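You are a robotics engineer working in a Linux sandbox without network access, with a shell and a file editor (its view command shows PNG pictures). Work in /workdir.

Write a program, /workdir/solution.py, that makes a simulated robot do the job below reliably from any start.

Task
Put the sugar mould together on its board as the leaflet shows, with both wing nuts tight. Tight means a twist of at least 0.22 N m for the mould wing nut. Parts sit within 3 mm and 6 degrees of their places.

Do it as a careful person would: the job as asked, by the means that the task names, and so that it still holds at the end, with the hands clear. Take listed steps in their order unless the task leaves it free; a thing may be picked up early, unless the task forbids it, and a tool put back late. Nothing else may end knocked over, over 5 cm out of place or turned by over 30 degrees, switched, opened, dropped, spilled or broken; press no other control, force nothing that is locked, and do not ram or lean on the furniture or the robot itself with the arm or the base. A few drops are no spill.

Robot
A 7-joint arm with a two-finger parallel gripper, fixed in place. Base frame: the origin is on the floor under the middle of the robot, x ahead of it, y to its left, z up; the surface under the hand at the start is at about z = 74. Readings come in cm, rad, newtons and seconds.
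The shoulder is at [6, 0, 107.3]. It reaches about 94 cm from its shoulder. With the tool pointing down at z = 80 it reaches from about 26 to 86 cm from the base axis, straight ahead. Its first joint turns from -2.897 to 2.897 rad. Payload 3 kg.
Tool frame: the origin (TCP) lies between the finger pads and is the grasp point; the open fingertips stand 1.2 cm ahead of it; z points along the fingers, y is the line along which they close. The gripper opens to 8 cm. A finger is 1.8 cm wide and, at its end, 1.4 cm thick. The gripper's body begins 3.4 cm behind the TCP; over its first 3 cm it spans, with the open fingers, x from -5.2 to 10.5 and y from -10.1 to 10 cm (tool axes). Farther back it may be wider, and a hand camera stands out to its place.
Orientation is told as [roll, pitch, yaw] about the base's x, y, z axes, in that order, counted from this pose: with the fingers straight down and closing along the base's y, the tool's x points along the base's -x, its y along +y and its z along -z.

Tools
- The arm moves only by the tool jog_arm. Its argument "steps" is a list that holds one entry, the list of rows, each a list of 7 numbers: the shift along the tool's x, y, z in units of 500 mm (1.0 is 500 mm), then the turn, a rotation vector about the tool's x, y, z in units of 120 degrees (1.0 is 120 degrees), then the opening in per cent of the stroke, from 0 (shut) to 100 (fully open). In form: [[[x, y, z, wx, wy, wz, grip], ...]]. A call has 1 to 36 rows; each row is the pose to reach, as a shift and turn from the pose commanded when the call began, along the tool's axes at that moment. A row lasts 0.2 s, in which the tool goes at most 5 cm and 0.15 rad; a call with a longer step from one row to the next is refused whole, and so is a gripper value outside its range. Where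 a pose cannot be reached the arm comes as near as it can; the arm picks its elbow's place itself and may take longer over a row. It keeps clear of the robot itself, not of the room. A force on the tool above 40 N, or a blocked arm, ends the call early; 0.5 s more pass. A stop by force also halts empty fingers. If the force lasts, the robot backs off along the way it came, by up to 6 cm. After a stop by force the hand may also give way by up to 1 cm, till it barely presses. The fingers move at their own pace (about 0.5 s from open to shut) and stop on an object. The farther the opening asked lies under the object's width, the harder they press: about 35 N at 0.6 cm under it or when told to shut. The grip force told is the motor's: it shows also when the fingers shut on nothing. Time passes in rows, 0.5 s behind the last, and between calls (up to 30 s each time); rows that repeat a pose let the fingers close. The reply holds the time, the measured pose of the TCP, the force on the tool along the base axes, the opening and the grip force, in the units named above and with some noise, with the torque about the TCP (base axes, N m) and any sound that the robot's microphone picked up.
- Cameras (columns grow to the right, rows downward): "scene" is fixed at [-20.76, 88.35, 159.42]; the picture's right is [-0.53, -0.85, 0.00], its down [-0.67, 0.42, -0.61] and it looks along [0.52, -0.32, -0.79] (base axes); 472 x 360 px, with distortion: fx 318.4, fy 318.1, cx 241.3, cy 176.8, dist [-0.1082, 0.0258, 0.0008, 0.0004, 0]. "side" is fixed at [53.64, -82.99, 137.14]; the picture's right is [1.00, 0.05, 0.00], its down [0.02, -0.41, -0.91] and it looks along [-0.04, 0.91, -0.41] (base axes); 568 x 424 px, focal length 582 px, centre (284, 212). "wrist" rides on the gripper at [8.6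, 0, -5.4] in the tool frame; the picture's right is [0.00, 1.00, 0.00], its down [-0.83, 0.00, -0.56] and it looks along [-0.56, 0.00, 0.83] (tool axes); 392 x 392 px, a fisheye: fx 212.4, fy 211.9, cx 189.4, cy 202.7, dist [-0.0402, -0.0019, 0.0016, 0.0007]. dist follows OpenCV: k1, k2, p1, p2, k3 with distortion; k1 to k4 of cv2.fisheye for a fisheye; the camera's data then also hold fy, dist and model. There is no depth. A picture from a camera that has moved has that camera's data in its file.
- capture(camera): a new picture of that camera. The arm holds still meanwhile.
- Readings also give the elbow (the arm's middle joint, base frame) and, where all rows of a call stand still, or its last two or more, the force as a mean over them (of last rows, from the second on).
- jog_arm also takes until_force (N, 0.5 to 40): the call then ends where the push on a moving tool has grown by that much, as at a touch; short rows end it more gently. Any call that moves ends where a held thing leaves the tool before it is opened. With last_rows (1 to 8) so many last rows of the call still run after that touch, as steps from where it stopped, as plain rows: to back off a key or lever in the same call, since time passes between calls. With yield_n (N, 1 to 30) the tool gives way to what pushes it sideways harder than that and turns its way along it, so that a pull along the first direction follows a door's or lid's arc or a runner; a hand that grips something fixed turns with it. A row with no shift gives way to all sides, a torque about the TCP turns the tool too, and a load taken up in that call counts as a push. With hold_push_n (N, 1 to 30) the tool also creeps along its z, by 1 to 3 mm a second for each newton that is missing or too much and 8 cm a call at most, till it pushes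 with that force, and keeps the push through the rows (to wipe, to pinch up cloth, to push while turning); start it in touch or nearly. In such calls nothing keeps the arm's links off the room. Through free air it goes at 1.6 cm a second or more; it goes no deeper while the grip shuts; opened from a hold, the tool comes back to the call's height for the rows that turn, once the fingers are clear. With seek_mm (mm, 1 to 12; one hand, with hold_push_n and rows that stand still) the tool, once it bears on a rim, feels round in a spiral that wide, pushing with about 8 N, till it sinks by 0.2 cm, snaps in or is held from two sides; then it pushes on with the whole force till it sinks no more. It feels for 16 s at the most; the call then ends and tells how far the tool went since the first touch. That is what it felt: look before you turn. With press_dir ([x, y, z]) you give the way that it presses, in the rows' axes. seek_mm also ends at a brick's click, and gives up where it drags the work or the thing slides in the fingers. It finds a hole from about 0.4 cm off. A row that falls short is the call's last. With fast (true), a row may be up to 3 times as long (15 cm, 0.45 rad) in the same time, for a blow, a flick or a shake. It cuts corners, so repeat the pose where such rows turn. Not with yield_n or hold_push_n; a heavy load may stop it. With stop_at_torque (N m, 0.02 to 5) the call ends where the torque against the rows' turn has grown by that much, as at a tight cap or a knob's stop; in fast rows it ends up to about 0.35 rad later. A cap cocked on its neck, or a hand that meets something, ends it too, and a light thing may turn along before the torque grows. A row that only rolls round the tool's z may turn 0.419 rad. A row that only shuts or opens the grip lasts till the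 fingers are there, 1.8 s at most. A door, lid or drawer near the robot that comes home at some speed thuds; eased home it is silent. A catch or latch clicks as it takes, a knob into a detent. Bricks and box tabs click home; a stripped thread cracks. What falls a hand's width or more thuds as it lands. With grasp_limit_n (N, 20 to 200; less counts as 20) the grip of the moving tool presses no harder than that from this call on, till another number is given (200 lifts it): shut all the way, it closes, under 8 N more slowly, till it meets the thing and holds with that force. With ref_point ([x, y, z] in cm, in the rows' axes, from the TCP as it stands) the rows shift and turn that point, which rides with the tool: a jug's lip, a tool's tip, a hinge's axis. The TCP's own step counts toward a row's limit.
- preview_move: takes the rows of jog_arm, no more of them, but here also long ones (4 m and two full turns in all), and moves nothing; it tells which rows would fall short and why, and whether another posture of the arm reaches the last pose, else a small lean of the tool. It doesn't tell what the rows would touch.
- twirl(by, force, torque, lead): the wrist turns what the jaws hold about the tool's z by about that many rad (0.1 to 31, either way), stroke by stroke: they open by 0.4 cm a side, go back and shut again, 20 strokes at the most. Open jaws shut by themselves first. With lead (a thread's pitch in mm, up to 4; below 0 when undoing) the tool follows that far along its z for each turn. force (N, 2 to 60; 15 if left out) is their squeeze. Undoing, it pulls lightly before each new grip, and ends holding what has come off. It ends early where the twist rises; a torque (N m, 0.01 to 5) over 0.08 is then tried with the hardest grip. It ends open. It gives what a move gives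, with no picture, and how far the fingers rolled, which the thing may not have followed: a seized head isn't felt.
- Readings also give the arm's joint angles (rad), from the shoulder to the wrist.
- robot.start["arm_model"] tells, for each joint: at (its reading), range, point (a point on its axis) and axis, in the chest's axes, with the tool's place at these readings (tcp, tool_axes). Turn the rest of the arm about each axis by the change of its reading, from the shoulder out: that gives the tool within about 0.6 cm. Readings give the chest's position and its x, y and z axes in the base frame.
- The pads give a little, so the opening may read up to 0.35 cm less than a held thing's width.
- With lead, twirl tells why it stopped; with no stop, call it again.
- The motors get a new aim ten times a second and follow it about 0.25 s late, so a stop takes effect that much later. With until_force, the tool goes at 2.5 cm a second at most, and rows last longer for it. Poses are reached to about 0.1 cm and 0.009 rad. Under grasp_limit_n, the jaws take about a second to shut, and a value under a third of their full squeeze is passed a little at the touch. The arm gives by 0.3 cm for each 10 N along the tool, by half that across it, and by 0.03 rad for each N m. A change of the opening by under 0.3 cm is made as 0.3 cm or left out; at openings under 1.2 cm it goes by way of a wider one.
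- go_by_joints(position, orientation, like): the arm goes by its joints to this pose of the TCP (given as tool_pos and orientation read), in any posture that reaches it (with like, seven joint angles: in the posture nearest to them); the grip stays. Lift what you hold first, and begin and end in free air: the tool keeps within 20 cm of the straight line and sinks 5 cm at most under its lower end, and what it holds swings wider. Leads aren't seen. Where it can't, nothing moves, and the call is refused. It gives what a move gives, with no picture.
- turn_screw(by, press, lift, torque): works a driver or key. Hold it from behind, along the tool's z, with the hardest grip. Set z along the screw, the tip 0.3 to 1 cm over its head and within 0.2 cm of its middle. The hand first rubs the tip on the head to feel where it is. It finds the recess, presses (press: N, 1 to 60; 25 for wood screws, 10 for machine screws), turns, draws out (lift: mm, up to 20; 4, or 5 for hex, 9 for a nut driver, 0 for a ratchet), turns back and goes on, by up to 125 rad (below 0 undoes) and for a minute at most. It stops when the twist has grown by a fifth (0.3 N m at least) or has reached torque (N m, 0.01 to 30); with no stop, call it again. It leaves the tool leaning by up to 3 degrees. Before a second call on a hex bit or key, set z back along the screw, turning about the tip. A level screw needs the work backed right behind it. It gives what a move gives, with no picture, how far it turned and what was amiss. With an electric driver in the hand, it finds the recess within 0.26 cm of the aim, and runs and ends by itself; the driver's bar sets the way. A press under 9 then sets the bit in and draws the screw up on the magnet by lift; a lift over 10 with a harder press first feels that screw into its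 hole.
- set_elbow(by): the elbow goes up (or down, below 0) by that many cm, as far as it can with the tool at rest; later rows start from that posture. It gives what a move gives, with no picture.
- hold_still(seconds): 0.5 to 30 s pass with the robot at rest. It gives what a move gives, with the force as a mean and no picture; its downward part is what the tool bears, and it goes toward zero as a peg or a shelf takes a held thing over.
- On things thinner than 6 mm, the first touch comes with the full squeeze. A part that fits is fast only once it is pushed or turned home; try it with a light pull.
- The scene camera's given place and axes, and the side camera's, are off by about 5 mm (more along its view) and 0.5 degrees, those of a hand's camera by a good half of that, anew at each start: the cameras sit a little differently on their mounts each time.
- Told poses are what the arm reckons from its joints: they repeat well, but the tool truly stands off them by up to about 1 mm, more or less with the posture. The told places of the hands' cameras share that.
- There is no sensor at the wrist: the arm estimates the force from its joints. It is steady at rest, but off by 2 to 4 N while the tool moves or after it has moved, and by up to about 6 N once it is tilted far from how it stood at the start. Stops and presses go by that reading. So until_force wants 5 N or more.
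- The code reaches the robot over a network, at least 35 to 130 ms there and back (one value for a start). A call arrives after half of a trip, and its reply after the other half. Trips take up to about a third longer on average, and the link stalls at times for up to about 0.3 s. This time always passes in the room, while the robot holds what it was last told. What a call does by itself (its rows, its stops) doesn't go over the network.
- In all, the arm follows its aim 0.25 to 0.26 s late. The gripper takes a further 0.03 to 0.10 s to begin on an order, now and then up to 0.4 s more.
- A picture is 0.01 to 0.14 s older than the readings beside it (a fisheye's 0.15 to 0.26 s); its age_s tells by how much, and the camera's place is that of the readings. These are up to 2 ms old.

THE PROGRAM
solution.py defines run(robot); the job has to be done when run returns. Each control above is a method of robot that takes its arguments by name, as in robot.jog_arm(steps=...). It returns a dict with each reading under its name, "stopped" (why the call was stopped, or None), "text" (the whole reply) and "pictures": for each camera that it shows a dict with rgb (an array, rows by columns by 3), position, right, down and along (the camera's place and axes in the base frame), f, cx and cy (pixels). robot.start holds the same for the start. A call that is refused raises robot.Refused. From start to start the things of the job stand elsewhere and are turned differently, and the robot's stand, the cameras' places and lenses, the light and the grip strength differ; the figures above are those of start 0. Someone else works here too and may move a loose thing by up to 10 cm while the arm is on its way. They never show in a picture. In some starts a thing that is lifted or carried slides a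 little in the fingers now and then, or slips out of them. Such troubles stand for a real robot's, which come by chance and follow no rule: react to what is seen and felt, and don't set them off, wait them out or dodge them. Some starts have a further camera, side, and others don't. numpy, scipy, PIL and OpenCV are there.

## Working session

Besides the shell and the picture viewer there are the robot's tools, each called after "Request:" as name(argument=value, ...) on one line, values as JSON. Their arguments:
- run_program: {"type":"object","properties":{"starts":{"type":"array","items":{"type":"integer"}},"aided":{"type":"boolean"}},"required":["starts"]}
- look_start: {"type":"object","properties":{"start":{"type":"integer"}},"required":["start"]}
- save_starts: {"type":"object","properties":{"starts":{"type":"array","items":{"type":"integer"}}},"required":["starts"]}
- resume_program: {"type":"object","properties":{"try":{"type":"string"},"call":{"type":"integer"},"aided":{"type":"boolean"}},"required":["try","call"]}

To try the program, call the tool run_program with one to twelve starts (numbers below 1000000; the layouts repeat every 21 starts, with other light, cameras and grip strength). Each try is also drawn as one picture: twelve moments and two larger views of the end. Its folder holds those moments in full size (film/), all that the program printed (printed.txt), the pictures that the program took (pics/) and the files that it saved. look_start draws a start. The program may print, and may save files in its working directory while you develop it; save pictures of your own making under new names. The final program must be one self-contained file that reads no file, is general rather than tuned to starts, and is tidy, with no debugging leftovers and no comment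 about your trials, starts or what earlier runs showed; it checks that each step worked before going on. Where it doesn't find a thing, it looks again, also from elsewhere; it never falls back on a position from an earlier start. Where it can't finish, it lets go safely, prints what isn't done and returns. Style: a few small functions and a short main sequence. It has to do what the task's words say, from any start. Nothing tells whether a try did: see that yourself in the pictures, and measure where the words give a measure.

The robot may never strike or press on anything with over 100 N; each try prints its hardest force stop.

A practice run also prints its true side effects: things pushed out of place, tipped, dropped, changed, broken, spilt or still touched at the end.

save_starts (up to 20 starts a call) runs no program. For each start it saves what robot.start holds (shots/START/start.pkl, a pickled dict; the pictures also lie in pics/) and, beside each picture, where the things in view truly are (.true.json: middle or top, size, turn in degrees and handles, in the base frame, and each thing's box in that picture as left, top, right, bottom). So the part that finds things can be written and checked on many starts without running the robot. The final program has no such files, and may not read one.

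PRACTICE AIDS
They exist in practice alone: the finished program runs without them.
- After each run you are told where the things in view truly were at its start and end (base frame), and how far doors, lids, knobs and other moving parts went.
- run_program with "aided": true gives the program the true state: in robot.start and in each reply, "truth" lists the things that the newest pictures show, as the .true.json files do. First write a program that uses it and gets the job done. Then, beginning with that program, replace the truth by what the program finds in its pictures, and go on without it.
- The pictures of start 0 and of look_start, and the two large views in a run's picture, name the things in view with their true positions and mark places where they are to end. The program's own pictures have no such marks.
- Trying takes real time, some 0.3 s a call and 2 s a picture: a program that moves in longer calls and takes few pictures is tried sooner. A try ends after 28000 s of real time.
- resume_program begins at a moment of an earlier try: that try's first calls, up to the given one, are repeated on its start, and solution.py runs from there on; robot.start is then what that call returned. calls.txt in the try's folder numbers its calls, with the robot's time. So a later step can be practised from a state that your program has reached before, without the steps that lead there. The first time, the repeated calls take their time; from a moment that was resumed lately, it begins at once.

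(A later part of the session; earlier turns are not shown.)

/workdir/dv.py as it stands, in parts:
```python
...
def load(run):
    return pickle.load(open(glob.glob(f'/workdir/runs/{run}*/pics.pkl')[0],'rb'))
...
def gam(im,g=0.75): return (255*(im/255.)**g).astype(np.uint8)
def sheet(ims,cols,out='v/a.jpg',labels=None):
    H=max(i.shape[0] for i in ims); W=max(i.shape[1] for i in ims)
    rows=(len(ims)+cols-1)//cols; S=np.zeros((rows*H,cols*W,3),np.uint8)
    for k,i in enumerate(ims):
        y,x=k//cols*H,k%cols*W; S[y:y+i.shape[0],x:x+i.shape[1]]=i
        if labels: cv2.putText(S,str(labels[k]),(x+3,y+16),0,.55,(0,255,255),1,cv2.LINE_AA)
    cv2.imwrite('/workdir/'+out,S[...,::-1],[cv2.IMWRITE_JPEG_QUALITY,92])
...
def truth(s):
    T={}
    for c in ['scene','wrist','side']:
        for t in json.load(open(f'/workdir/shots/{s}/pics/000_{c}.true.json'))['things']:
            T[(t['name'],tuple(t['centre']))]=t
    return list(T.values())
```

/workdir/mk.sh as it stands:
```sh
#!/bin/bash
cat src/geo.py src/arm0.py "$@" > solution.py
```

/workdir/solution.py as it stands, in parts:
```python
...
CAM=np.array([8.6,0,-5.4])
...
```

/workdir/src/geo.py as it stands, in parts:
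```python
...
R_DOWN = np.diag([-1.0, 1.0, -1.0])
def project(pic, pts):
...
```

```bash
cd /workdir; cat > src/board0.py <<'E'
from scipy import ndimage, signal
def find_board(pics):
    res=0.5; n=400
    ax=(np.arange(n)-n/2)*res
    X,Y=np.meshgrid(ax+20,ax,indexing='ij'); P=np.stack([X,Y,np.full_like(X,76.4)],-1)
    W=np.zeros((n,n),np.float32); G=W.copy(); N=W.copy()
    for pic in pics:
        l=np.log(cv2.GaussianBlur(pic['rgb'].astype(np.float32),(0,0),0.8)+4)
        a=l[...,0]-l[...,1]; b=l[...,1]-l[...,2]
        green=(a<-0.1)&(b>-0.1); lum=l[...,1]-np.median(l[...,1][green])
        wood=(a>0.05)&(a<0.45)&(b>0.1)&(b<0.6)&(lum<0.75)
        ok=np.ones(a.shape,np.float32)
        if pic.get('model')=='fisheye':
            v,u=np.indices(a.shape); ok=((np.hypot(u-pic['cx'],v-pic['cy'])<195)&(v<262)).astype(np.float32)
        uv=project(pic,P).astype(np.float32)
        m=cv2.remap(np.dstack([wood*ok,green*ok,ok]).astype(np.float32),uv[...,0],uv[...,1],cv2.INTER_LINEAR)
        W+=m[...,0];G+=m[...,1];N+=m[...,2]
    W/=np.maximum(N,1);G/=np.maximum(N,1)
    k=np.arange(-50,51)*res; A,B=np.meshgrid(k,k,indexing='ij'); best=[]
    for yaw in np.radians(np.arange(0,180,3)):
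        u=A*np.cos(yaw)+B*np.sin(yaw); v=-A*np.sin(yaw)+B*np.cos(yaw)
        d=np.maximum(abs(u)-17.1,abs(v)-10.5); I=(d<0).astype(np.float32); O=((d>0.5)&(d<3.5)).astype(np.float32)
        s=cv2.filter2D(W-2*G,-1,I/I.sum())+cv2.filter2D(G-W,-1,O/O.sum())
        i=np.unravel_index(s.argmax(),s.shape); best.append((s[i],X[i],Y[i],yaw))
    s,x,y,yaw=max(best)
    if -(x-6)*np.sin(yaw)+y*np.cos(yaw)<0: yaw-=np.pi
    return s,x,y,yaw
E
python3 - <<'E'
from dv import *
exec(open('src/board0.py').read())
for s in range(20):
    d=pickle.load(open(f'shots/{s}/start.pkl','rb')); P=d['pictures']
    b=find_board([P['scene'],P['wrist']]); b2=find_board([P['scene']]); b3=find_board(P.values())
    x,y,yaw=b3[1:]; R=np.array([[np.cos(yaw),np.sin(yaw)],[-np.sin(yaw),np.cos(yaw)]])
    uv=np.array([R@(np.array(t['centre'][:2])-[x,y]) for t in truth(s)])
    print(s,np.round(b,2),np.round(b2,2),np.round(b3,2),'sh',(R@(np.array([6,0])-[x,y])).round(),uv.min(0).round(),uv.max(0).round(),d['arm_model']['point'][0],d['chest position'][2])
E
```

```text
0 [ 1.53 41.5  52.5  -0.79] [ 1.65 41.5  52.5  -0.79] [ 1.32 42.   52.   -0.79] sh [ 11. -62.] [-46. -17.] [52. 18.] [6.0, 0.0, 0.0] 107.3
1 [ 1.29 31.5  49.   -0.79] [ 1.1  31.5  48.5  -0.84] [ 1.1  31.5  48.5  -0.79] sh [ 16. -52.] [-42. -21.] [56. 32.] [6.0, 0.0, 0.0] 107.3
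2 [ 0.85 51.   11.   -1.57] [ 0.93 81.5  -2.5  -1.68] [ 0.76 51.   11.   -1.57] sh [ 11. -45.] [-53. -20.] [54. 31.] [6.0, 0.0, 0.0] 107.29
3 [ 1.45 35.   45.5  -0.79] [ 1.62 35.   46.   -0.79] [ 1.25 35.5  45.   -0.79] sh [ 11. -53.] [-44. -19.] [55. 22.] [6.0, 0.0, 0.0] 107.3
4 [ 1.17 30.5  49.   -0.79] [ 1.07 30.5  49.   -0.79] [ 0.89 31.5  48.5  -0.79] sh [ 16. -52.] [-50. -18.] [54. 18.] [6.0, 0.0, 0.0] 107.3
5 [ 0.89 31.   41.   -0.79] [ 0.72 29.5  40.5  -0.79] [ 0.84 31.   40.5  -0.84] sh [ 13. -46.] [-46. -17.] [53. 29.] [6.0, 0.0, 0.0] 107.29
6 [ 1.33 27.5  45.   -0.79] [ 1.35 28.5  45.   -0.79] [ 1.   28.   45.   -0.79] sh [ 16. -47.] [-52. -20.] [50. 27.] [6.0, 0.0, 0.0] 107.31
7 [ 0.92 51.5  22.5  -1.57] [ 0.91 84.5  22.   -1.57] [ 0.9  51.5  23.   -1.57] sh [ 23. -46.] [-48. -17.] [53. 22.] [6.0, 0.0, 0.0] 107.3
8 [ 1.34 26.5  46.5  -0.79] [ 1.42 26.5  46.5  -0.79] [ 1.28 26.5  46.5  -0.79] sh [ 18. -47.] [-44. -21.] [58. 19.] [6.0, 0.0, 0.0] 107.3
9 [ 1.1  36.   38.   -0.79] [ 1.15 48.   67.5  -0.94] [ 0.76 36.   38.   -0.84] sh [  8. -48.] [-49. -20.] [52. 27.] [6.0, 0.0, 0.0] 107.31
10 [ 1.51 65.5   7.   -1.57] [ 1.37 65.5   6.   -1.57] [ 1.14 65.5   7.   -1.57] sh [  7. -60.] [-48. -20.] [53. 26.] [6.0, 0.0, 0.0] 107.3
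11 [ 1.25 29.5  41.   -0.79] [ 1.31 29.5  41.   -0.79] [ 1.08 30.5  41.   -0.79] sh [ 12. -46.] [-43. -20.] [55. 27.] [6.0, 0.0, 0.0] 107.3
12 [ 1.16 36.   45.   -0.79] [ 1.12 36.5  44.5  -0.73] [ 1.02 35.5  44.5  -0.79] sh [ 11. -52.] [-48. -18.] [54. 30.] [6.0, 0.0, 0.0] 107.31
13 [ 0.96 35.   45.5  -0.89] [ 0.81 36.   46.   -0.79] [ 1.   35.   45.   -0.79] sh [ 11. -52.] [-49. -21.] [56. 23.] [6.0, 0.0, 0.0] 107.29
14 [ 1.03 31.5  48.   -0.79] [ 0.97 49.5  68.5  -0.94] [ 0.82 31.5  48.5  -0.79] sh [ 16. -52.] [-43. -21.] [55. 20.] [6.0, 0.0, 0.0] 107.29
15 [ 1.08 35.   45.   -0.79] [ 1.15 35.   45.   -0.79] [ 0.95 35.5  45.   -0.79] sh [ 11. -53.] [-49. -21.] [55. 23.] [6.0, 0.0, 0.0] 107.29
16 [ 1.13 34.5  46.   -0.73] [ 1.2  35.   46.   -0.79] [ 1.21 34.   45.5  -0.79] sh [ 12. -52.] [-50. -16.] [52. 20.] [6.0, 0.0, 0.0] 107.29
17 [ 1.44 51.5  12.5  -1.57] [ 1.47 52.   13.5  -1.57] [ 1.19 51.5  13.   -1.57] sh [ 13. -46.] [-51. -21.] [58. 19.] [6.0, 0.0, 0.0] 107.29
18 [ 1.43 35.5  45.5  -0.79] [ 1.33 35.5  45.5  -0.79] [ 1.07 35.5  45.5  -0.79] sh [ 11. -53.] [-51. -18.] [52. 34.] [6.0, 0.0, 0.0] 107.29
19 [ 1.44 35.   37.   -0.79] [ 1.38 34.5  36.   -0.79] [ 1.25 35.   37.5  -0.79] sh [  6. -47.] [-50. -19.] [55. 25.] [6.0, 0.0, 0.0] 107.3
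```

```bash
cd /workdir; cat > src/arm0.py <<'E'
import pickle
SHOULDER=np.array([6,0,107.3]); CAM=np.array([8.6,0,-5.4])
def pose(p=(0,0,0),R=np.eye(3)):
    T=np.eye(4); T[:3,:3]=R; T[:3,3]=p; return T
def turn(axis,angle): return Rot.from_euler(axis,angle).as_matrix()
def down(yaw,pitch=0.0,roll=0.0):
    return turn('z',yaw)@turn('y',-pitch)@turn('x',roll)@R_DOWN
inv=np.linalg.inv
def between(A,B,step=4.0,ang=0.13):
    w=Rot.from_matrix(A[:3,:3].T@B[:3,:3]).as_rotvec(); d=B[:3,3]-A[:3,3]
    n=max(1,int(np.ceil(max(np.linalg.norm(d)/step,np.linalg.norm(w)/ang))))
    return [pose(A[:3,3]+d*i/n,A[:3,:3]@Rot.from_rotvec(w*i/n).as_matrix()) for i in range(1,n+1)]
class Arm:
    def __init__(s,robot):
        s.r=robot; s.g=min(100,robot.start['gripper_width']/8*100); s.pics=[]; s.note(robot.start)
    def note(s,r):
        s.last=r; s.T=pose(r['tool_pos'],Rot.from_euler('xyz',r['orientation']).as_matrix()@R_DOWN); return r
    def run(s,poses,g=None,**kw):
        s.g=s.g if g is None else g
        for i in range(0,len(poses),36):
            rel=[inv(s.T)@P for P in poses[i:i+36]]
            rows=[[*(P[:3,3]/50),*(Rot.from_matrix(P[:3,:3]).as_rotvec()/np.radians(120)),s.g] for P in rel]
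            r=s.note(s.r.jog_arm(steps=[np.array(rows).tolist()],**kw))
            if r['stopped'] or 'out of reach' in r['text']:
                print('STOP',r['stopped'],[l for l in r['text'].split('\n') if 'reach' in l]); return False
        return True
    def go(s,*Ts,g=None,step=4.0,hold=1,**kw):
        L=[];A=s.T
        for B in Ts: L+=between(A,B,step); A=B
        return s.run(L+[A]*hold,g,**kw)
    def snap(s,name='',cam='wrist'):
        r=s.note(s.r.capture(camera=cam)); pic=r['pictures'][cam]; pic['name']=name
        pic['tool']=s.T; pic['q']=r['joint angles']; pic['width']=r['gripper_width']; pic['truth']=r.get('truth')
        s.pics.append(pic); return pic
    def save(s): pickle.dump(s.pics,open('pics.pkl','wb'))
    def err(s,T):
        E=inv(T)@s.T
        return np.round(s.T[:3,3]-T[:3,3],2),np.round(Rot.from_matrix(E[:3,:3]).as_rotvec(),3)
E
cat > src/x1.py <<'E'
def run(robot):
    a=Arm(robot)
    T=pose([45,40,90],down(0.8))
    a.go(T,hold=0); print(a.err(T))
    for i in range(3): a.run([a.T]); print('hold',a.err(T))
    for i in range(4): a.go(T); print('fix',a.err(T))
    for d in ([.05,0,0],[.05,.05,0],[0,.05,0],[0,0,0],[.2,0,0],[0,0,0],[0,0,-2],[0,0,-3],[0,0,-4],[0,0,0]):
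        U=T.copy(); U[:3,3]+=d; a.go(U); print(d,a.err(U),a.last['contact_force'])
    for w in (.005,0,-.01,0):
        U=T@pose(R=turn('z',w)); a.go(U); print(w,a.err(U))
    U=T.copy(); U[2,3]-=4
    a.go(U,step=.3); print('slow',a.err(U),a.last['contact_force'])
    a.go(T)
    r=robot.preview_move(steps=[[[-1.2,0,0,0,0,0,100]]]); print(r)
    r=robot.preview_move(steps=[[[0,0,0,0,0,1,100],[0,0,0,0,0,-1,100]]]); print(r)
    p=np.array([53,-25,112.])
    for yaw,pitch,roll,g in [(0,0,-.4,100),(0,0,-.4,0),(np.pi/2,-.4,0,100),(np.pi/2,-.4,0,25),(np.pi/2,-.4,0,0),(-np.pi/2,.4,0,100),(-np.pi/2,.4,0,25)]:
        a.go(pose(p,down(yaw,pitch,roll)),g=g,hold=4); a.snap('hand','side'); a.snap('hand')
    a.save()
E
./mk.sh src/x1.py
```

```text
(no output)
```

Request:
run_program(starts=[0])

```text
start 0: the program crashed; ended at 32 s after 28 calls; force stops 0; side effects: none; picture: runs/005_start0/film.png
truly, at the start (base frame, cm): side rail middle [20.7, 67.2, 75.6], turned 42.0 degrees; end block middle [69.8, 49.8, 75.4], turned 30.0 degrees; long comb middle [5.1, 80.8, 75.4], turned -140.0 degrees; red clamp bar middle [21.5, 60.5, 75.0], turned -45.0 degrees; side rail middle [18.0, 71.8, 75.6], turned 45.0 degrees; end block middle [71.8, 7.6, 75.4], turned -29.0 degrees; long comb middle [15.4, 76.3, 75.8], turned 43.0 degrees; red clamp bar middle [29.0, 40.5, 75.0], turned 44.0 degrees; cross slat middle [53.5, 26.0, 75.8], turned -45.0 degrees; cross slat middle [56.4, 23.1, 75.8], turned -45.0 degrees; cross slat middle [59.2, 20.3, 75.8], turned -45.0 degrees; cross slat middle [62.0, 17.5, 75.8], turned -45.0 degrees; cross slat middle [64.8, 14.6, 75.8], turned -45.0 degrees; yellow locking peg middle [52.4, 31.5, 74.7], turned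 -159.0 degrees; yellow locking peg middle [62.5, 43.0, 74.7], turned 118.0 degrees; yellow locking peg middle [81.5, 34.1, 74.7], turned 105.0 degrees
truly, at the end (base frame, cm): side rail middle [20.7, 67.2, 75.6], turned 42.0 degrees; end block middle [69.8, 49.8, 75.4], turned 30.0 degrees; long comb middle [5.1, 80.8, 75.4], turned -140.0 degrees; red clamp bar middle [21.5, 60.5, 75.0], turned -45.0 degrees; side rail middle [18.0, 71.8, 75.6], turned 45.0 degrees; end block middle [71.8, 7.6, 75.4], turned -29.0 degrees; long comb middle [15.4, 76.3, 75.8], turned 43.0 degrees; red clamp bar middle [29.0, 40.5, 75.0], turned 44.0 degrees; cross slat middle [53.5, 26.0, 75.8], turned -45.0 degrees; cross slat middle [56.4, 23.1, 75.8], turned -45.0 degrees; cross slat middle [59.2, 20.3, 75.8], turned -45.0 degrees; cross slat middle [62.0, 17.5, 75.8], turned -45.0 degrees; cross slat middle [64.8, 14.6, 75.8], turned -45.0 degrees; yellow locking peg middle [52.4, 31.5, 74.7], turned -159.0 degrees; yellow locking peg middle [62.5, 43.0, 74.7], turned 118.0 degrees; yellow locking peg middle [81.5, 34.1, 74.7], turned 105.0 degrees
array([0.06, 0.02, 0.07]), array([0.   , 0.   , 0.002]))
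[0.05, 0, 0] (array([-0.02,  0.  , -0.05]), array([0.   , 0.   , 0.002])) [0.7, 2.7, 0.5]
[0.05, 0.05, 0] (array([-0.01, -0.02,  0.09]), array([0.   , 0.   , 0.002])) [0.6, 2.9, -0.6]
[0, 0.05, 0] (array([-0.05,  0.03, -0.06]), array([ 0.   ,  0.   , -0.006])) [-0.7, 2.4, -1.3]
[0, 0, 0] (array([0.04, 0.01, 0.06]), array([0.   , 0.   , 0.002])) [-1.3, 1.9, -2.1]
[0.2, 0, 0] (array([-0.02,  0.04, -0.01]), array([0.   , 0.   , 0.002])) [-0.1, 1.3, -1.4]
[0, 0, 0] (array([ 0.04, -0.01, -0.01]), array([0.   , 0.   , 0.002])) [-0.4, 0.8, -1.4]
[0, 0, -2] (array([ 0.02, -0.06, -0.03]), array([ 0.   ,  0.   , -0.006])) [-1.8, 0.9, 0.2]
[0, 0, -3] (array([-0.08,  0.06, -0.01]), array([0.   , 0.   , 0.003])) [-1.2, 1.5, 0.1]
[0, 0, -4] (array([ 0.03, -0.02,  0.06]), array([0.   , 0.   , 0.003])) [0.1, 1.3, 0.0]
[0, 0, 0] (array([ 0.  ,  0.  , -0.07]), array([-0.   , -0.002, -0.006])) [-0.1, 0.7, 1.5]
0.005 (array([-0.02, -0.01,  0.03]), array([ 0.   ,  0.   , -0.003]))
0 (array([-0.03, -0.01,  0.02]), array([0.   , 0.   , 0.002]))
-0.01 (array([ 0.01,  0.04, -0.01]), array([0.   , 0.   , 0.004]))
0 (array([ 0.  ,  0.04, -0.02]), array([ 0.   ,  0.   , -0.006]))
slow (array([ 0.04, -0.06,  0.04]), array([0.   , 0.   , 0.003])) [-2.6, 0.0, 1.3]
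{'stopped': None, 'text': 'would fall short: row 1 (row 1: the arm is stretched; short by 35.3 cm and 0.0 rad; no clear posture reaches the last pose from here)', 'would fall short': 'row 1 (row 1: the arm is stretched; short by 35.3 cm and 0.0 rad; no clear posture reaches the last pose from here)', 'pictures': {}}
{'stopped': None, 'text': 'every row is in reach', 'every row is in reach': '', 'pictures': {}}
Traceback (most recent call last):
  File "solution.py", line 109, in run
    a.go(pose(p,down(yaw,pitch,roll)),g=g,hold=4); a.snap('hand','side'); a.snap('hand')
                                                   ~~~~~~^^^^^^^^^^^^^^^
  File "solution.py", line 85, in snap
    r=s.note(s.r.capture(camera=cam)); pic=r['pictures'][cam]; pic['name']=name
  File "solution.py", line 70, in note
    s.last=r; s.T=pose(r['tool_pos'],Rot.from_euler('xyz',r['orientation']).as_matrix()@R_DOWN); return r
                       ~^^^^^^^^^^^^
KeyError: 'tool_pos'
```

```bash
cd /workdir; head -12 runs/005_start0/printed.txt; cat runs/005_start0/pics/*028*.json 2>/dev/null; ls runs/005_start0/pics
```

```text
(array([0.01, 0.02, 0.  ]), array([ 0.   ,  0.001, -0.001]))
hold (array([ 0.  , -0.01,  0.02]), array([0.   , 0.   , 0.002]))
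hold (array([ 0.  , -0.01,  0.03]), array([0.   , 0.   , 0.002]))
hold (array([ 0.  , -0.01,  0.02]), array([0.   , 0.   , 0.002]))
fix (array([ 0.  , -0.01,  0.02]), array([0.   , 0.   , 0.002]))
fix (array([ 0.  , -0.01,  0.02]), array([ 0.   ,  0.   , -0.007]))
fix (array([ 0.  , -0.04, -0.12]), array([0.   , 0.   , 0.002]))
fix (array([0.06, 0.02, 0.07]), array([0.   , 0.   , 0.002]))
[0.05, 0, 0] (array([-0.02,  0.  , -0.05]), array([0.   , 0.   , 0.002])) [0.7, 2.7, 0.5]
[0.05, 0.05, 0] (array([-0.01, -0.02,  0.09]), array([0.   , 0.   , 0.002])) [0.6, 2.9, -0.6]
[0, 0.05, 0] (array([-0.05,  0.03, -0.06]), array([ 0.   ,  0.   , -0.006])) [-0.7, 2.4, -1.3]
[0, 0, 0] (array([0.04, 0.01, 0.06]), array([0.   , 0.   , 0.002])) [-1.3, 1.9, -2.1]
000_scene.json
000_scene.png
000_side.json
000_side.png
000_wrist.json
000_wrist.png
033_side.json
033_side.png
```

```bash
cd /workdir; sed -i "s/r=s.note(s.r.capture(camera=cam)); pic/r=s.r.capture(camera=cam); pic/; s/pic\['q'\]=r\['joint angles'\]; pic\['width'\]=r\['gripper_width'\]/pic['q']=s.last['joint angles']; pic['width']=s.last['gripper_width']/" src/arm0.py
cat > src/x1.py <<'E'
def run(robot):
    a=Arm(robot)
    T=pose([45,40,90],down(0.8))
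    a.go(T,hold=2); T0=a.T.copy()
    print({k:v for k,v in robot.capture(camera='wrist').items() if k!='pictures'})
    cmd=np.zeros(6)
    def step(d,n=1):
        d=np.array(d,float); cmd[:]+=d
        r=a.note(robot.jog_arm(steps=[[[*(d[:3]*(i+1)/n/50),*(d[3:]*(i+1)/n/np.radians(120)),100] for i in range(n)]]))
        E=inv(T0)@a.T; m=np.r_[E[:3,3],Rot.from_matrix(E[:3,:3]).as_rotvec()]
        print(' '.join('%.0f'%x for x in cmd*[100,100,100,1000,1000,1000]),'|',' '.join('%.0f'%x for x in (m-cmd)*[100,100,100,1000,1000,1000]),'|',' '.join('%.0f'%(x*1000) for x in np.array(r['joint angles'])-q0))
    q0=np.array(a.last['joint angles'])
    for i in range(8): step([0,0,0,0,0,.002])
    for i in range(8): step([0,0,0,0,0,-.002])
    for i in range(6): step([0,0,.03,0,0,0])
    for i in range(6): step([0,0,-.03,0,0,0])
    for i in range(5): step([0,0.03,0,0,0,0])
    for i in range(5): step([0,-0.03,0,0,0,0])
    for i in range(8): step([0,0,.5,0,0,0])
    for s in (.05,-.05,.05,-.05): step([0,0,0,0,0,s])
    p=np.array([53,-25,112.])
    for yaw,pitch,roll,g in [(0,0,-.4,100),(0,0,-.4,0),(np.pi/2,-.4,0,100),(np.pi/2,-.4,0,25),(np.pi/2,-.4,0,0),(-np.pi/2,.4,0,100),(-np.pi/2,.4,0,25)]:
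        a.go(pose(p,down(yaw,pitch,roll)),g=g,hold=4); a.snap('hand','side'); a.snap('hand')
    a.save()
E
./mk.sh src/x1.py
```

```text
(no output)
```

Request:
run_program(starts=[0])

```text
start 0: the program ran to its end; ended at 64 s after 73 calls; force stops 0; side effects: none; picture: runs/006_start0/film.png
truly, at the start (base frame, cm): side rail middle [20.7, 67.2, 75.6], turned 42.0 degrees; end block middle [69.8, 49.8, 75.4], turned 30.0 degrees; long comb middle [5.1, 80.8, 75.4], turned -140.0 degrees; red clamp bar middle [21.5, 60.5, 75.0], turned -45.0 degrees; side rail middle [18.0, 71.8, 75.6], turned 45.0 degrees; end block middle [71.8, 7.6, 75.4], turned -29.0 degrees; long comb middle [15.4, 76.3, 75.8], turned 43.0 degrees; red clamp bar middle [29.0, 40.5, 75.0], turned 44.0 degrees; cross slat middle [53.5, 26.0, 75.8], turned -45.0 degrees; cross slat middle [56.4, 23.1, 75.8], turned -45.0 degrees; cross slat middle [59.2, 20.3, 75.8], turned -45.0 degrees; cross slat middle [62.0, 17.5, 75.8], turned -45.0 degrees; cross slat middle [64.8, 14.6, 75.8], turned -45.0 degrees; yellow locking peg middle [52.4, 31.5, 74.7], turned -159.0 degrees; yellow locking peg middle [62.5, 43.0, 74.7], turned 118.0 degrees; yellow locking peg middle [81.5, 34.1, 74.7], turned 105.0 degrees
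truly, at the end (base frame, cm): side rail middle [20.7, 67.2, 75.6], turned 42.0 degrees; end block middle [69.8, 49.8, 75.4], turned 30.0 degrees; long comb middle [5.1, 80.8, 75.4], turned -140.0 degrees; red clamp bar middle [21.5, 60.5, 75.0], turned -45.0 degrees; side rail middle [18.0, 71.8, 75.6], turned 45.0 degrees; end block middle [71.8, 7.6, 75.4], turned -29.0 degrees; long comb middle [15.4, 76.3, 75.8], turned 43.0 degrees; red clamp bar middle [29.0, 40.5, 75.0], turned 44.0 degrees; cross slat middle [53.5, 26.0, 75.8], turned -45.0 degrees; cross slat middle [56.4, 23.1, 75.8], turned -45.0 degrees; cross slat middle [59.2, 20.3, 75.8], turned -45.0 degrees; cross slat middle [62.0, 17.5, 75.8], turned -45.0 degrees; cross slat middle [64.8, 14.6, 75.8], turned -45.0 degrees; yellow locking peg middle [52.4, 31.5, 74.7], turned -159.0 degrees; yellow locking peg middle [62.5, 43.0, 74.7], turned 118.0 degrees; yellow locking peg middle [81.5, 34.1, 74.7], turned 105.0 degrees
 0 0 0 0 -2 0
0 0 0 0 0 10 | 0 0 -1 0 0 -1 | 2 0 -1 0 0 -2 9
0 0 0 0 0 12 | 0 0 -1 0 0 -3 | 2 0 -1 0 0 -2 9
0 0 0 0 0 14 | 0 0 -1 0 0 -5 | 2 0 -1 0 0 -2 9
0 0 0 0 0 16 | 0 0 -1 0 0 -7 | 2 0 -1 0 0 -2 9
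0 0 0 0 0 14 | 0 0 -1 0 0 -5 | 2 0 -1 0 0 -2 9
0 0 0 0 0 12 | 0 0 -1 0 0 -3 | 2 0 -1 0 0 -2 9
0 0 0 0 0 10 | 0 0 -1 0 0 -1 | 2 0 -1 0 0 -2 9
0 0 0 0 0 8 | 0 0 -1 0 0 1 | 2 0 -1 0 0 -2 9
0 0 0 0 0 6 | 0 0 -1 0 0 3 | 2 0 -1 0 0 -2 9
0 0 0 0 0 4 | 0 0 -1 0 0 -4 | 0 0 0 0 0 -2 0
0 0 0 0 0 2 | 0 0 -1 0 0 -2 | 0 0 0 0 0 -2 0
0 0 0 0 0 0 | 0 0 -1 0 0 -0 | 0 0 0 0 0 -2 0
0 0 3 0 0 0 | 0 0 -4 0 0 -0 | 0 0 0 0 0 -2 0
0 0 6 0 0 0 | 3 -1 6 0 0 -0 | 0 1 0 0 0 -4 0
0 0 9 0 0 0 | 2 -1 2 0 0 -0 | 0 1 0 0 0 -4 0
0 0 12 0 0 0 | 2 -1 -1 0 0 -0 | 0 1 0 0 0 -4 0
0 0 15 0 0 0 | 2 -1 -4 0 0 -0 | 0 1 0 0 0 -4 0
0 0 18 0 0 0 | 3 -1 6 0 0 -0 | 0 3 0 0 -2 -5 0
0 0 15 0 0 0 | 2 -1 7 0 0 -0 | 0 3 0 0 -2 -5 0
0 0 12 0 0 0 | 1 0 -2 0 0 -0 | 0 1 0 0 0 -4 0
0 0 9 0 0 0 | 1 0 2 0 0 -0 | 0 1 0 0 0 -4 0
0 0 6 0 0 0 | 2 -1 5 0 0 -0 | 0 1 0 0 0 -4 0
0 0 3 0 0 0 | 3 1 -4 0 0 -0 | 0 0 0 0 0 -2 0
0 0 0 0 0 0 | 3 1 0 0 0 -0 | 0 0 0 0 0 -2 0
0 3 0 0 0 0 | 3 -2 0 0 0 -0 | 0 0 0 0 0 -2 0
0 6 0 0 0 0 | 3 -5 0 0 0 -0 | 0 0 0 0 0 -2 0
0 9 0 0 0 0 | 4 -8 0 0 0 -0 | 0 0 0 0 0 -2 0
0 12 0 0 0 0 | 5 -3 1 0 0 -0 | 2 -2 2 0 0 -2 2
0 15 0 0 0 0 | 5 -6 1 0 0 -0 | 2 -2 2 0 0 -2 2
0 12 0 0 0 0 | 5 -3 1 0 0 -0 | 2 -2 2 0 0 -2 2
0 9 0 0 0 0 | 5 0 1 0 0 -0 | 2 -2 2 0 0 -2 2
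0 6 0 0 0 0 | 4 -8 0 0 0 -0 | 0 0 0 0 0 -2 0
0 3 0 0 0 0 | 4 -5 1 0 0 -0 | 0 0 0 0 0 -2 0
0 0 0 0 0 0 | 3 -1 0 0 0 -0 | 0 0 0 0 0 -2 0
0 0 50 0 0 0 | 4 1 3 0 0 -0 | 0 10 0 0 -2 -12 2
0 0 100 0 0 0 | 1 1 2 0 0 -0 | 0 19 0 1 -4 -23 2
0 0 150 0 0 0 | 2 -1 5 -0 2 0 | 0 31 0 1 -6 -33 3
0 0 200 0 0 0 | 4 -1 -2 0 0 -0 | 0 40 -1 3 -7 -44 5
0 0 250 0 0 0 | -1 -0 -2 0 0 -0 | 0 48 -1 3 -9 -54 7
0 0 300 0 0 0 | 1 1 1 0 0 -0 | 2 61 -1 3 -13 -66 7
0 0 350 0 0 0 | 2 1 6 0 0 -0 | 2 73 -1 3 -14 -77 9
0 0 400 0 0 0 | 1 -1 -3 0 0 -0 | 2 82 -3 3 -16 -87 10
0 0 400 0 0 50 | 2 -2 -3 0 0 -1 | 9 82 -10 3 -11 -87 54
0 0 400 0 0 0 | 1 -1 -4 0 0 -1 | 0 82 -1 3 -18 -87 9
0 0 400 0 0 50 | 2 -4 -4 0 0 -1 | 9 82 -10 3 -11 -87 56
0 0 400 0 0 0 | 1 -1 -5 0 0 -0 | 0 82 -1 3 -18 -87 10
STOP None ['out of reach, approached as far as the arm can: row 20 (row 20: joint 7 at its end (1 is at the shoulder); short by 0.0 cm and 0.087 rad)']
STOP None ['out of reach, approached as far as the arm can: row 1 (row 1: joint 7 at its end (1 is at the shoulder); short by 0.0 cm and 0.105 rad)']
```

```bash
cd /workdir; cat runs/006_start0/printed.txt | head -30
```

```text
{'stopped': None, 'text': 'taken', 'taken': ''}
0 0 0 0 0 2 | 0 0 -2 0 0 -2 | 0 0 0 0 0 -2 0
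0 0 0 0 0 4 | 0 0 -1 0 0 -4 | 0 0 0 0 0 -2 0
0 0 0 0 0 6 | 0 0 -1 0 0 -6 | 0 0 0 0 0 -2 0
0 0 0 0 0 8 | 0 0 -1 0 0 -8 | 0 0 0 0 0 -2 0
0 0 0 0 0 10 | 0 0 -1 0 0 -1 | 2 0 -1 0 0 -2 9
0 0 0 0 0 12 | 0 0 -1 0 0 -3 | 2 0 -1 0 0 -2 9
0 0 0 0 0 14 | 0 0 -1 0 0 -5 | 2 0 -1 0 0 -2 9
0 0 0 0 0 16 | 0 0 -1 0 0 -7 | 2 0 -1 0 0 -2 9
0 0 0 0 0 14 | 0 0 -1 0 0 -5 | 2 0 -1 0 0 -2 9
0 0 0 0 0 12 | 0 0 -1 0 0 -3 | 2 0 -1 0 0 -2 9
0 0 0 0 0 10 | 0 0 -1 0 0 -1 | 2 0 -1 0 0 -2 9
0 0 0 0 0 8 | 0 0 -1 0 0 1 | 2 0 -1 0 0 -2 9
0 0 0 0 0 6 | 0 0 -1 0 0 3 | 2 0 -1 0 0 -2 9
0 0 0 0 0 4 | 0 0 -1 0 0 -4 | 0 0 0 0 0 -2 0
0 0 0 0 0 2 | 0 0 -1 0 0 -2 | 0 0 0 0 0 -2 0
0 0 0 0 0 0 | 0 0 -1 0 0 -0 | 0 0 0 0 0 -2 0
0 0 3 0 0 0 | 0 0 -4 0 0 -0 | 0 0 0 0 0 -2 0
0 0 6 0 0 0 | 3 -1 6 0 0 -0 | 0 1 0 0 0 -4 0
0 0 9 0 0 0 | 2 -1 2 0 0 -0 | 0 1 0 0 0 -4 0
0 0 12 0 0 0 | 2 -1 -1 0 0 -0 | 0 1 0 0 0 -4 0
0 0 15 0 0 0 | 2 -1 -4 0 0 -0 | 0 1 0 0 0 -4 0
0 0 18 0 0 0 | 3 -1 6 0 0 -0 | 0 3 0 0 -2 -5 0
0 0 15 0 0 0 | 2 -1 7 0 0 -0 | 0 3 0 0 -2 -5 0
0 0 12 0 0 0 | 1 0 -2 0 0 -0 | 0 1 0 0 0 -4 0
0 0 9 0 0 0 | 1 0 2 0 0 -0 | 0 1 0 0 0 -4 0
0 0 6 0 0 0 | 2 -1 5 0 0 -0 | 0 1 0 0 0 -4 0
0 0 3 0 0 0 | 3 1 -4 0 0 -0 | 0 0 0 0 0 -2 0
0 0 0 0 0 0 | 3 1 0 0 0 -0 | 0 0 0 0 0 -2 0
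0 3 0 0 0 0 | 3 -2 0 0 0 -0 | 0 0 0 0 0 -2 0
```

```bash
cd /workdir && python3 - <<'E'
from dv import *
P=load('006')
def tv(pic,ax,w=30,res=0.05,z0=-24,z1=4):
    T=pic['tool']; A,B=np.meshgrid(np.arange(-w/2,w/2,res),np.arange(z0,z1,res))
    X=T[:3,3]+A[...,None]*T[:3,ax]+B[...,None]*T[:3,2]
    uv=project(pic,X).astype(np.float32); im=cv2.remap(pic['rgb'],uv[...,0],uv[...,1],cv2.INTER_CUBIC)
    im=gam(im,1.3)
    for k in range(-14,15,2):
        x=int((k+w/2)/res); im[::4,x]=(255,0,0) if k==0 else (0,160,255); cv2.putText(im,str(k),(x-8,12),0,.35,(255,0,0))
    for k in range(z0,z1,2):
        y=int((k-z0)/res); im[y,::4]=(255,0,0) if k==0 else (0,160,255); cv2.putText(im,str(k),(0,y),0,.35,(255,0,0))
    print(T[:3,:3].T@(pic['position']-T[:3,3]),pic['width'])
    return im
sheet([tv(P[0],0),tv(P[4],1),tv(P[6],1)],3)
E
```

```text
[ -0.14453396 -63.22455238  -0.47956855] 7.99
[63.21600575 -0.59287331 -1.06462095] 7.99
[63.20962765 -0.89312543 -0.54027717] 2.0
```

View /workdir/v/a.jpg

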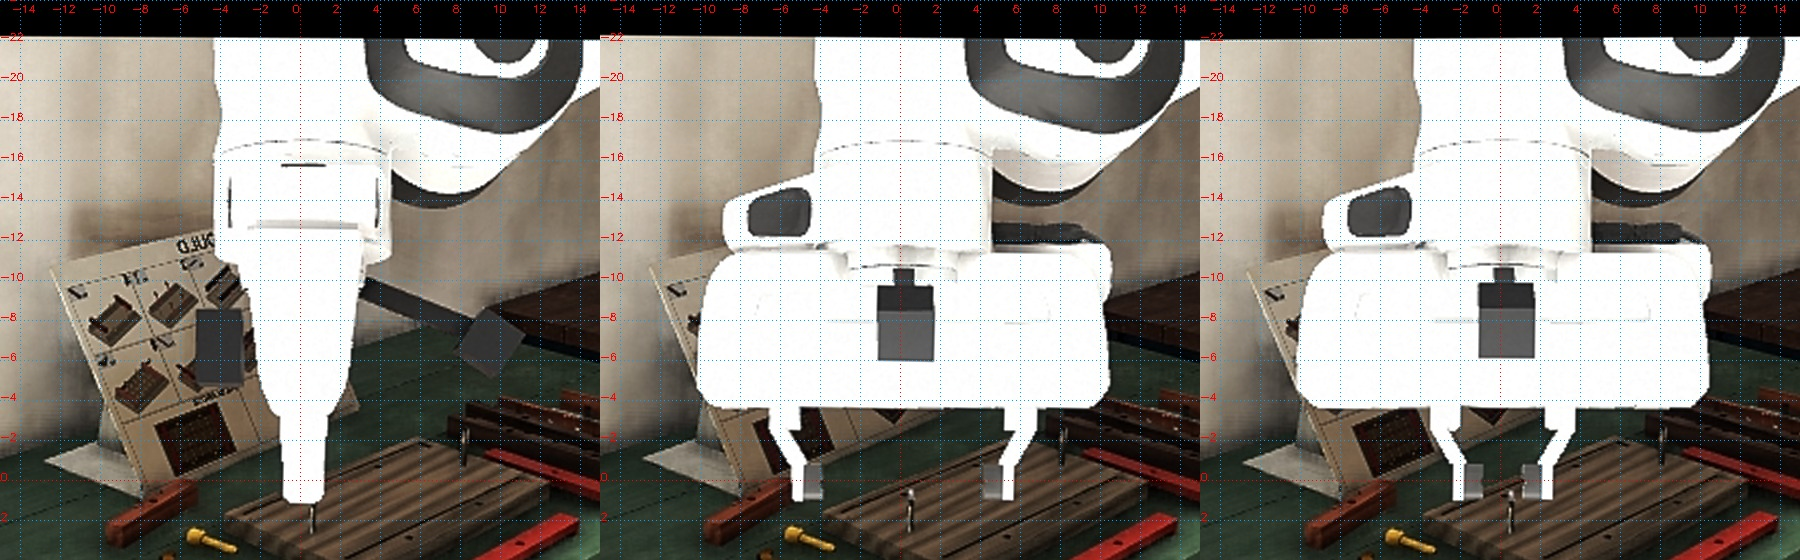

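```bash
cd /workdir; cat > src/x1.py <<'E'
def run(robot):
    a=Arm(robot)
    P=robot.start['pictures']
    s,x,y,yaw=find_board([P['scene'],P['wrist']])
    B=pose([x,y,74],turn('z',yaw)); phi=np.arctan2(y,x-6)
    T=a.T.copy(); T[2,3]=106; a.go(T)
    def cam_at(u,v,h,pitch):
        c=(B@[u,v,h,1])[:3]; d=c[:2]-[6,0]; r=np.hypot(*d); c[:2]=[6,0]+d*np.clip(r,30,66)/r
        R=down(yaw+np.pi/2,pitch); return pose(c-R@CAM,R)
    for u,v in [(46,-12),(46,10),(23,10),(23,-12),(0,-12),(0,8),(-23,10),(-23,-12),(-46,-12),(-46,10)]:
        a.go(cam_at(u,v,31,-0.26),hold=2); a.snap('survey')
    a.go(pose([x,y,100],down(phi)))
    for h,pitch in [(-1.57,0),(0,0),(0,-.55),(1.57,0),(3.0,0),(3.0,-.45)]:
        p=np.array([x,y,92.]); 
        a.go(pose(p,down(phi+h,pitch)),hold=2); a.snap('cal')
    for p in a.pics: p['B']=B
    a.save()
E
./mk.sh src/board0.py src/x1.py
```

```text
(no output)
```

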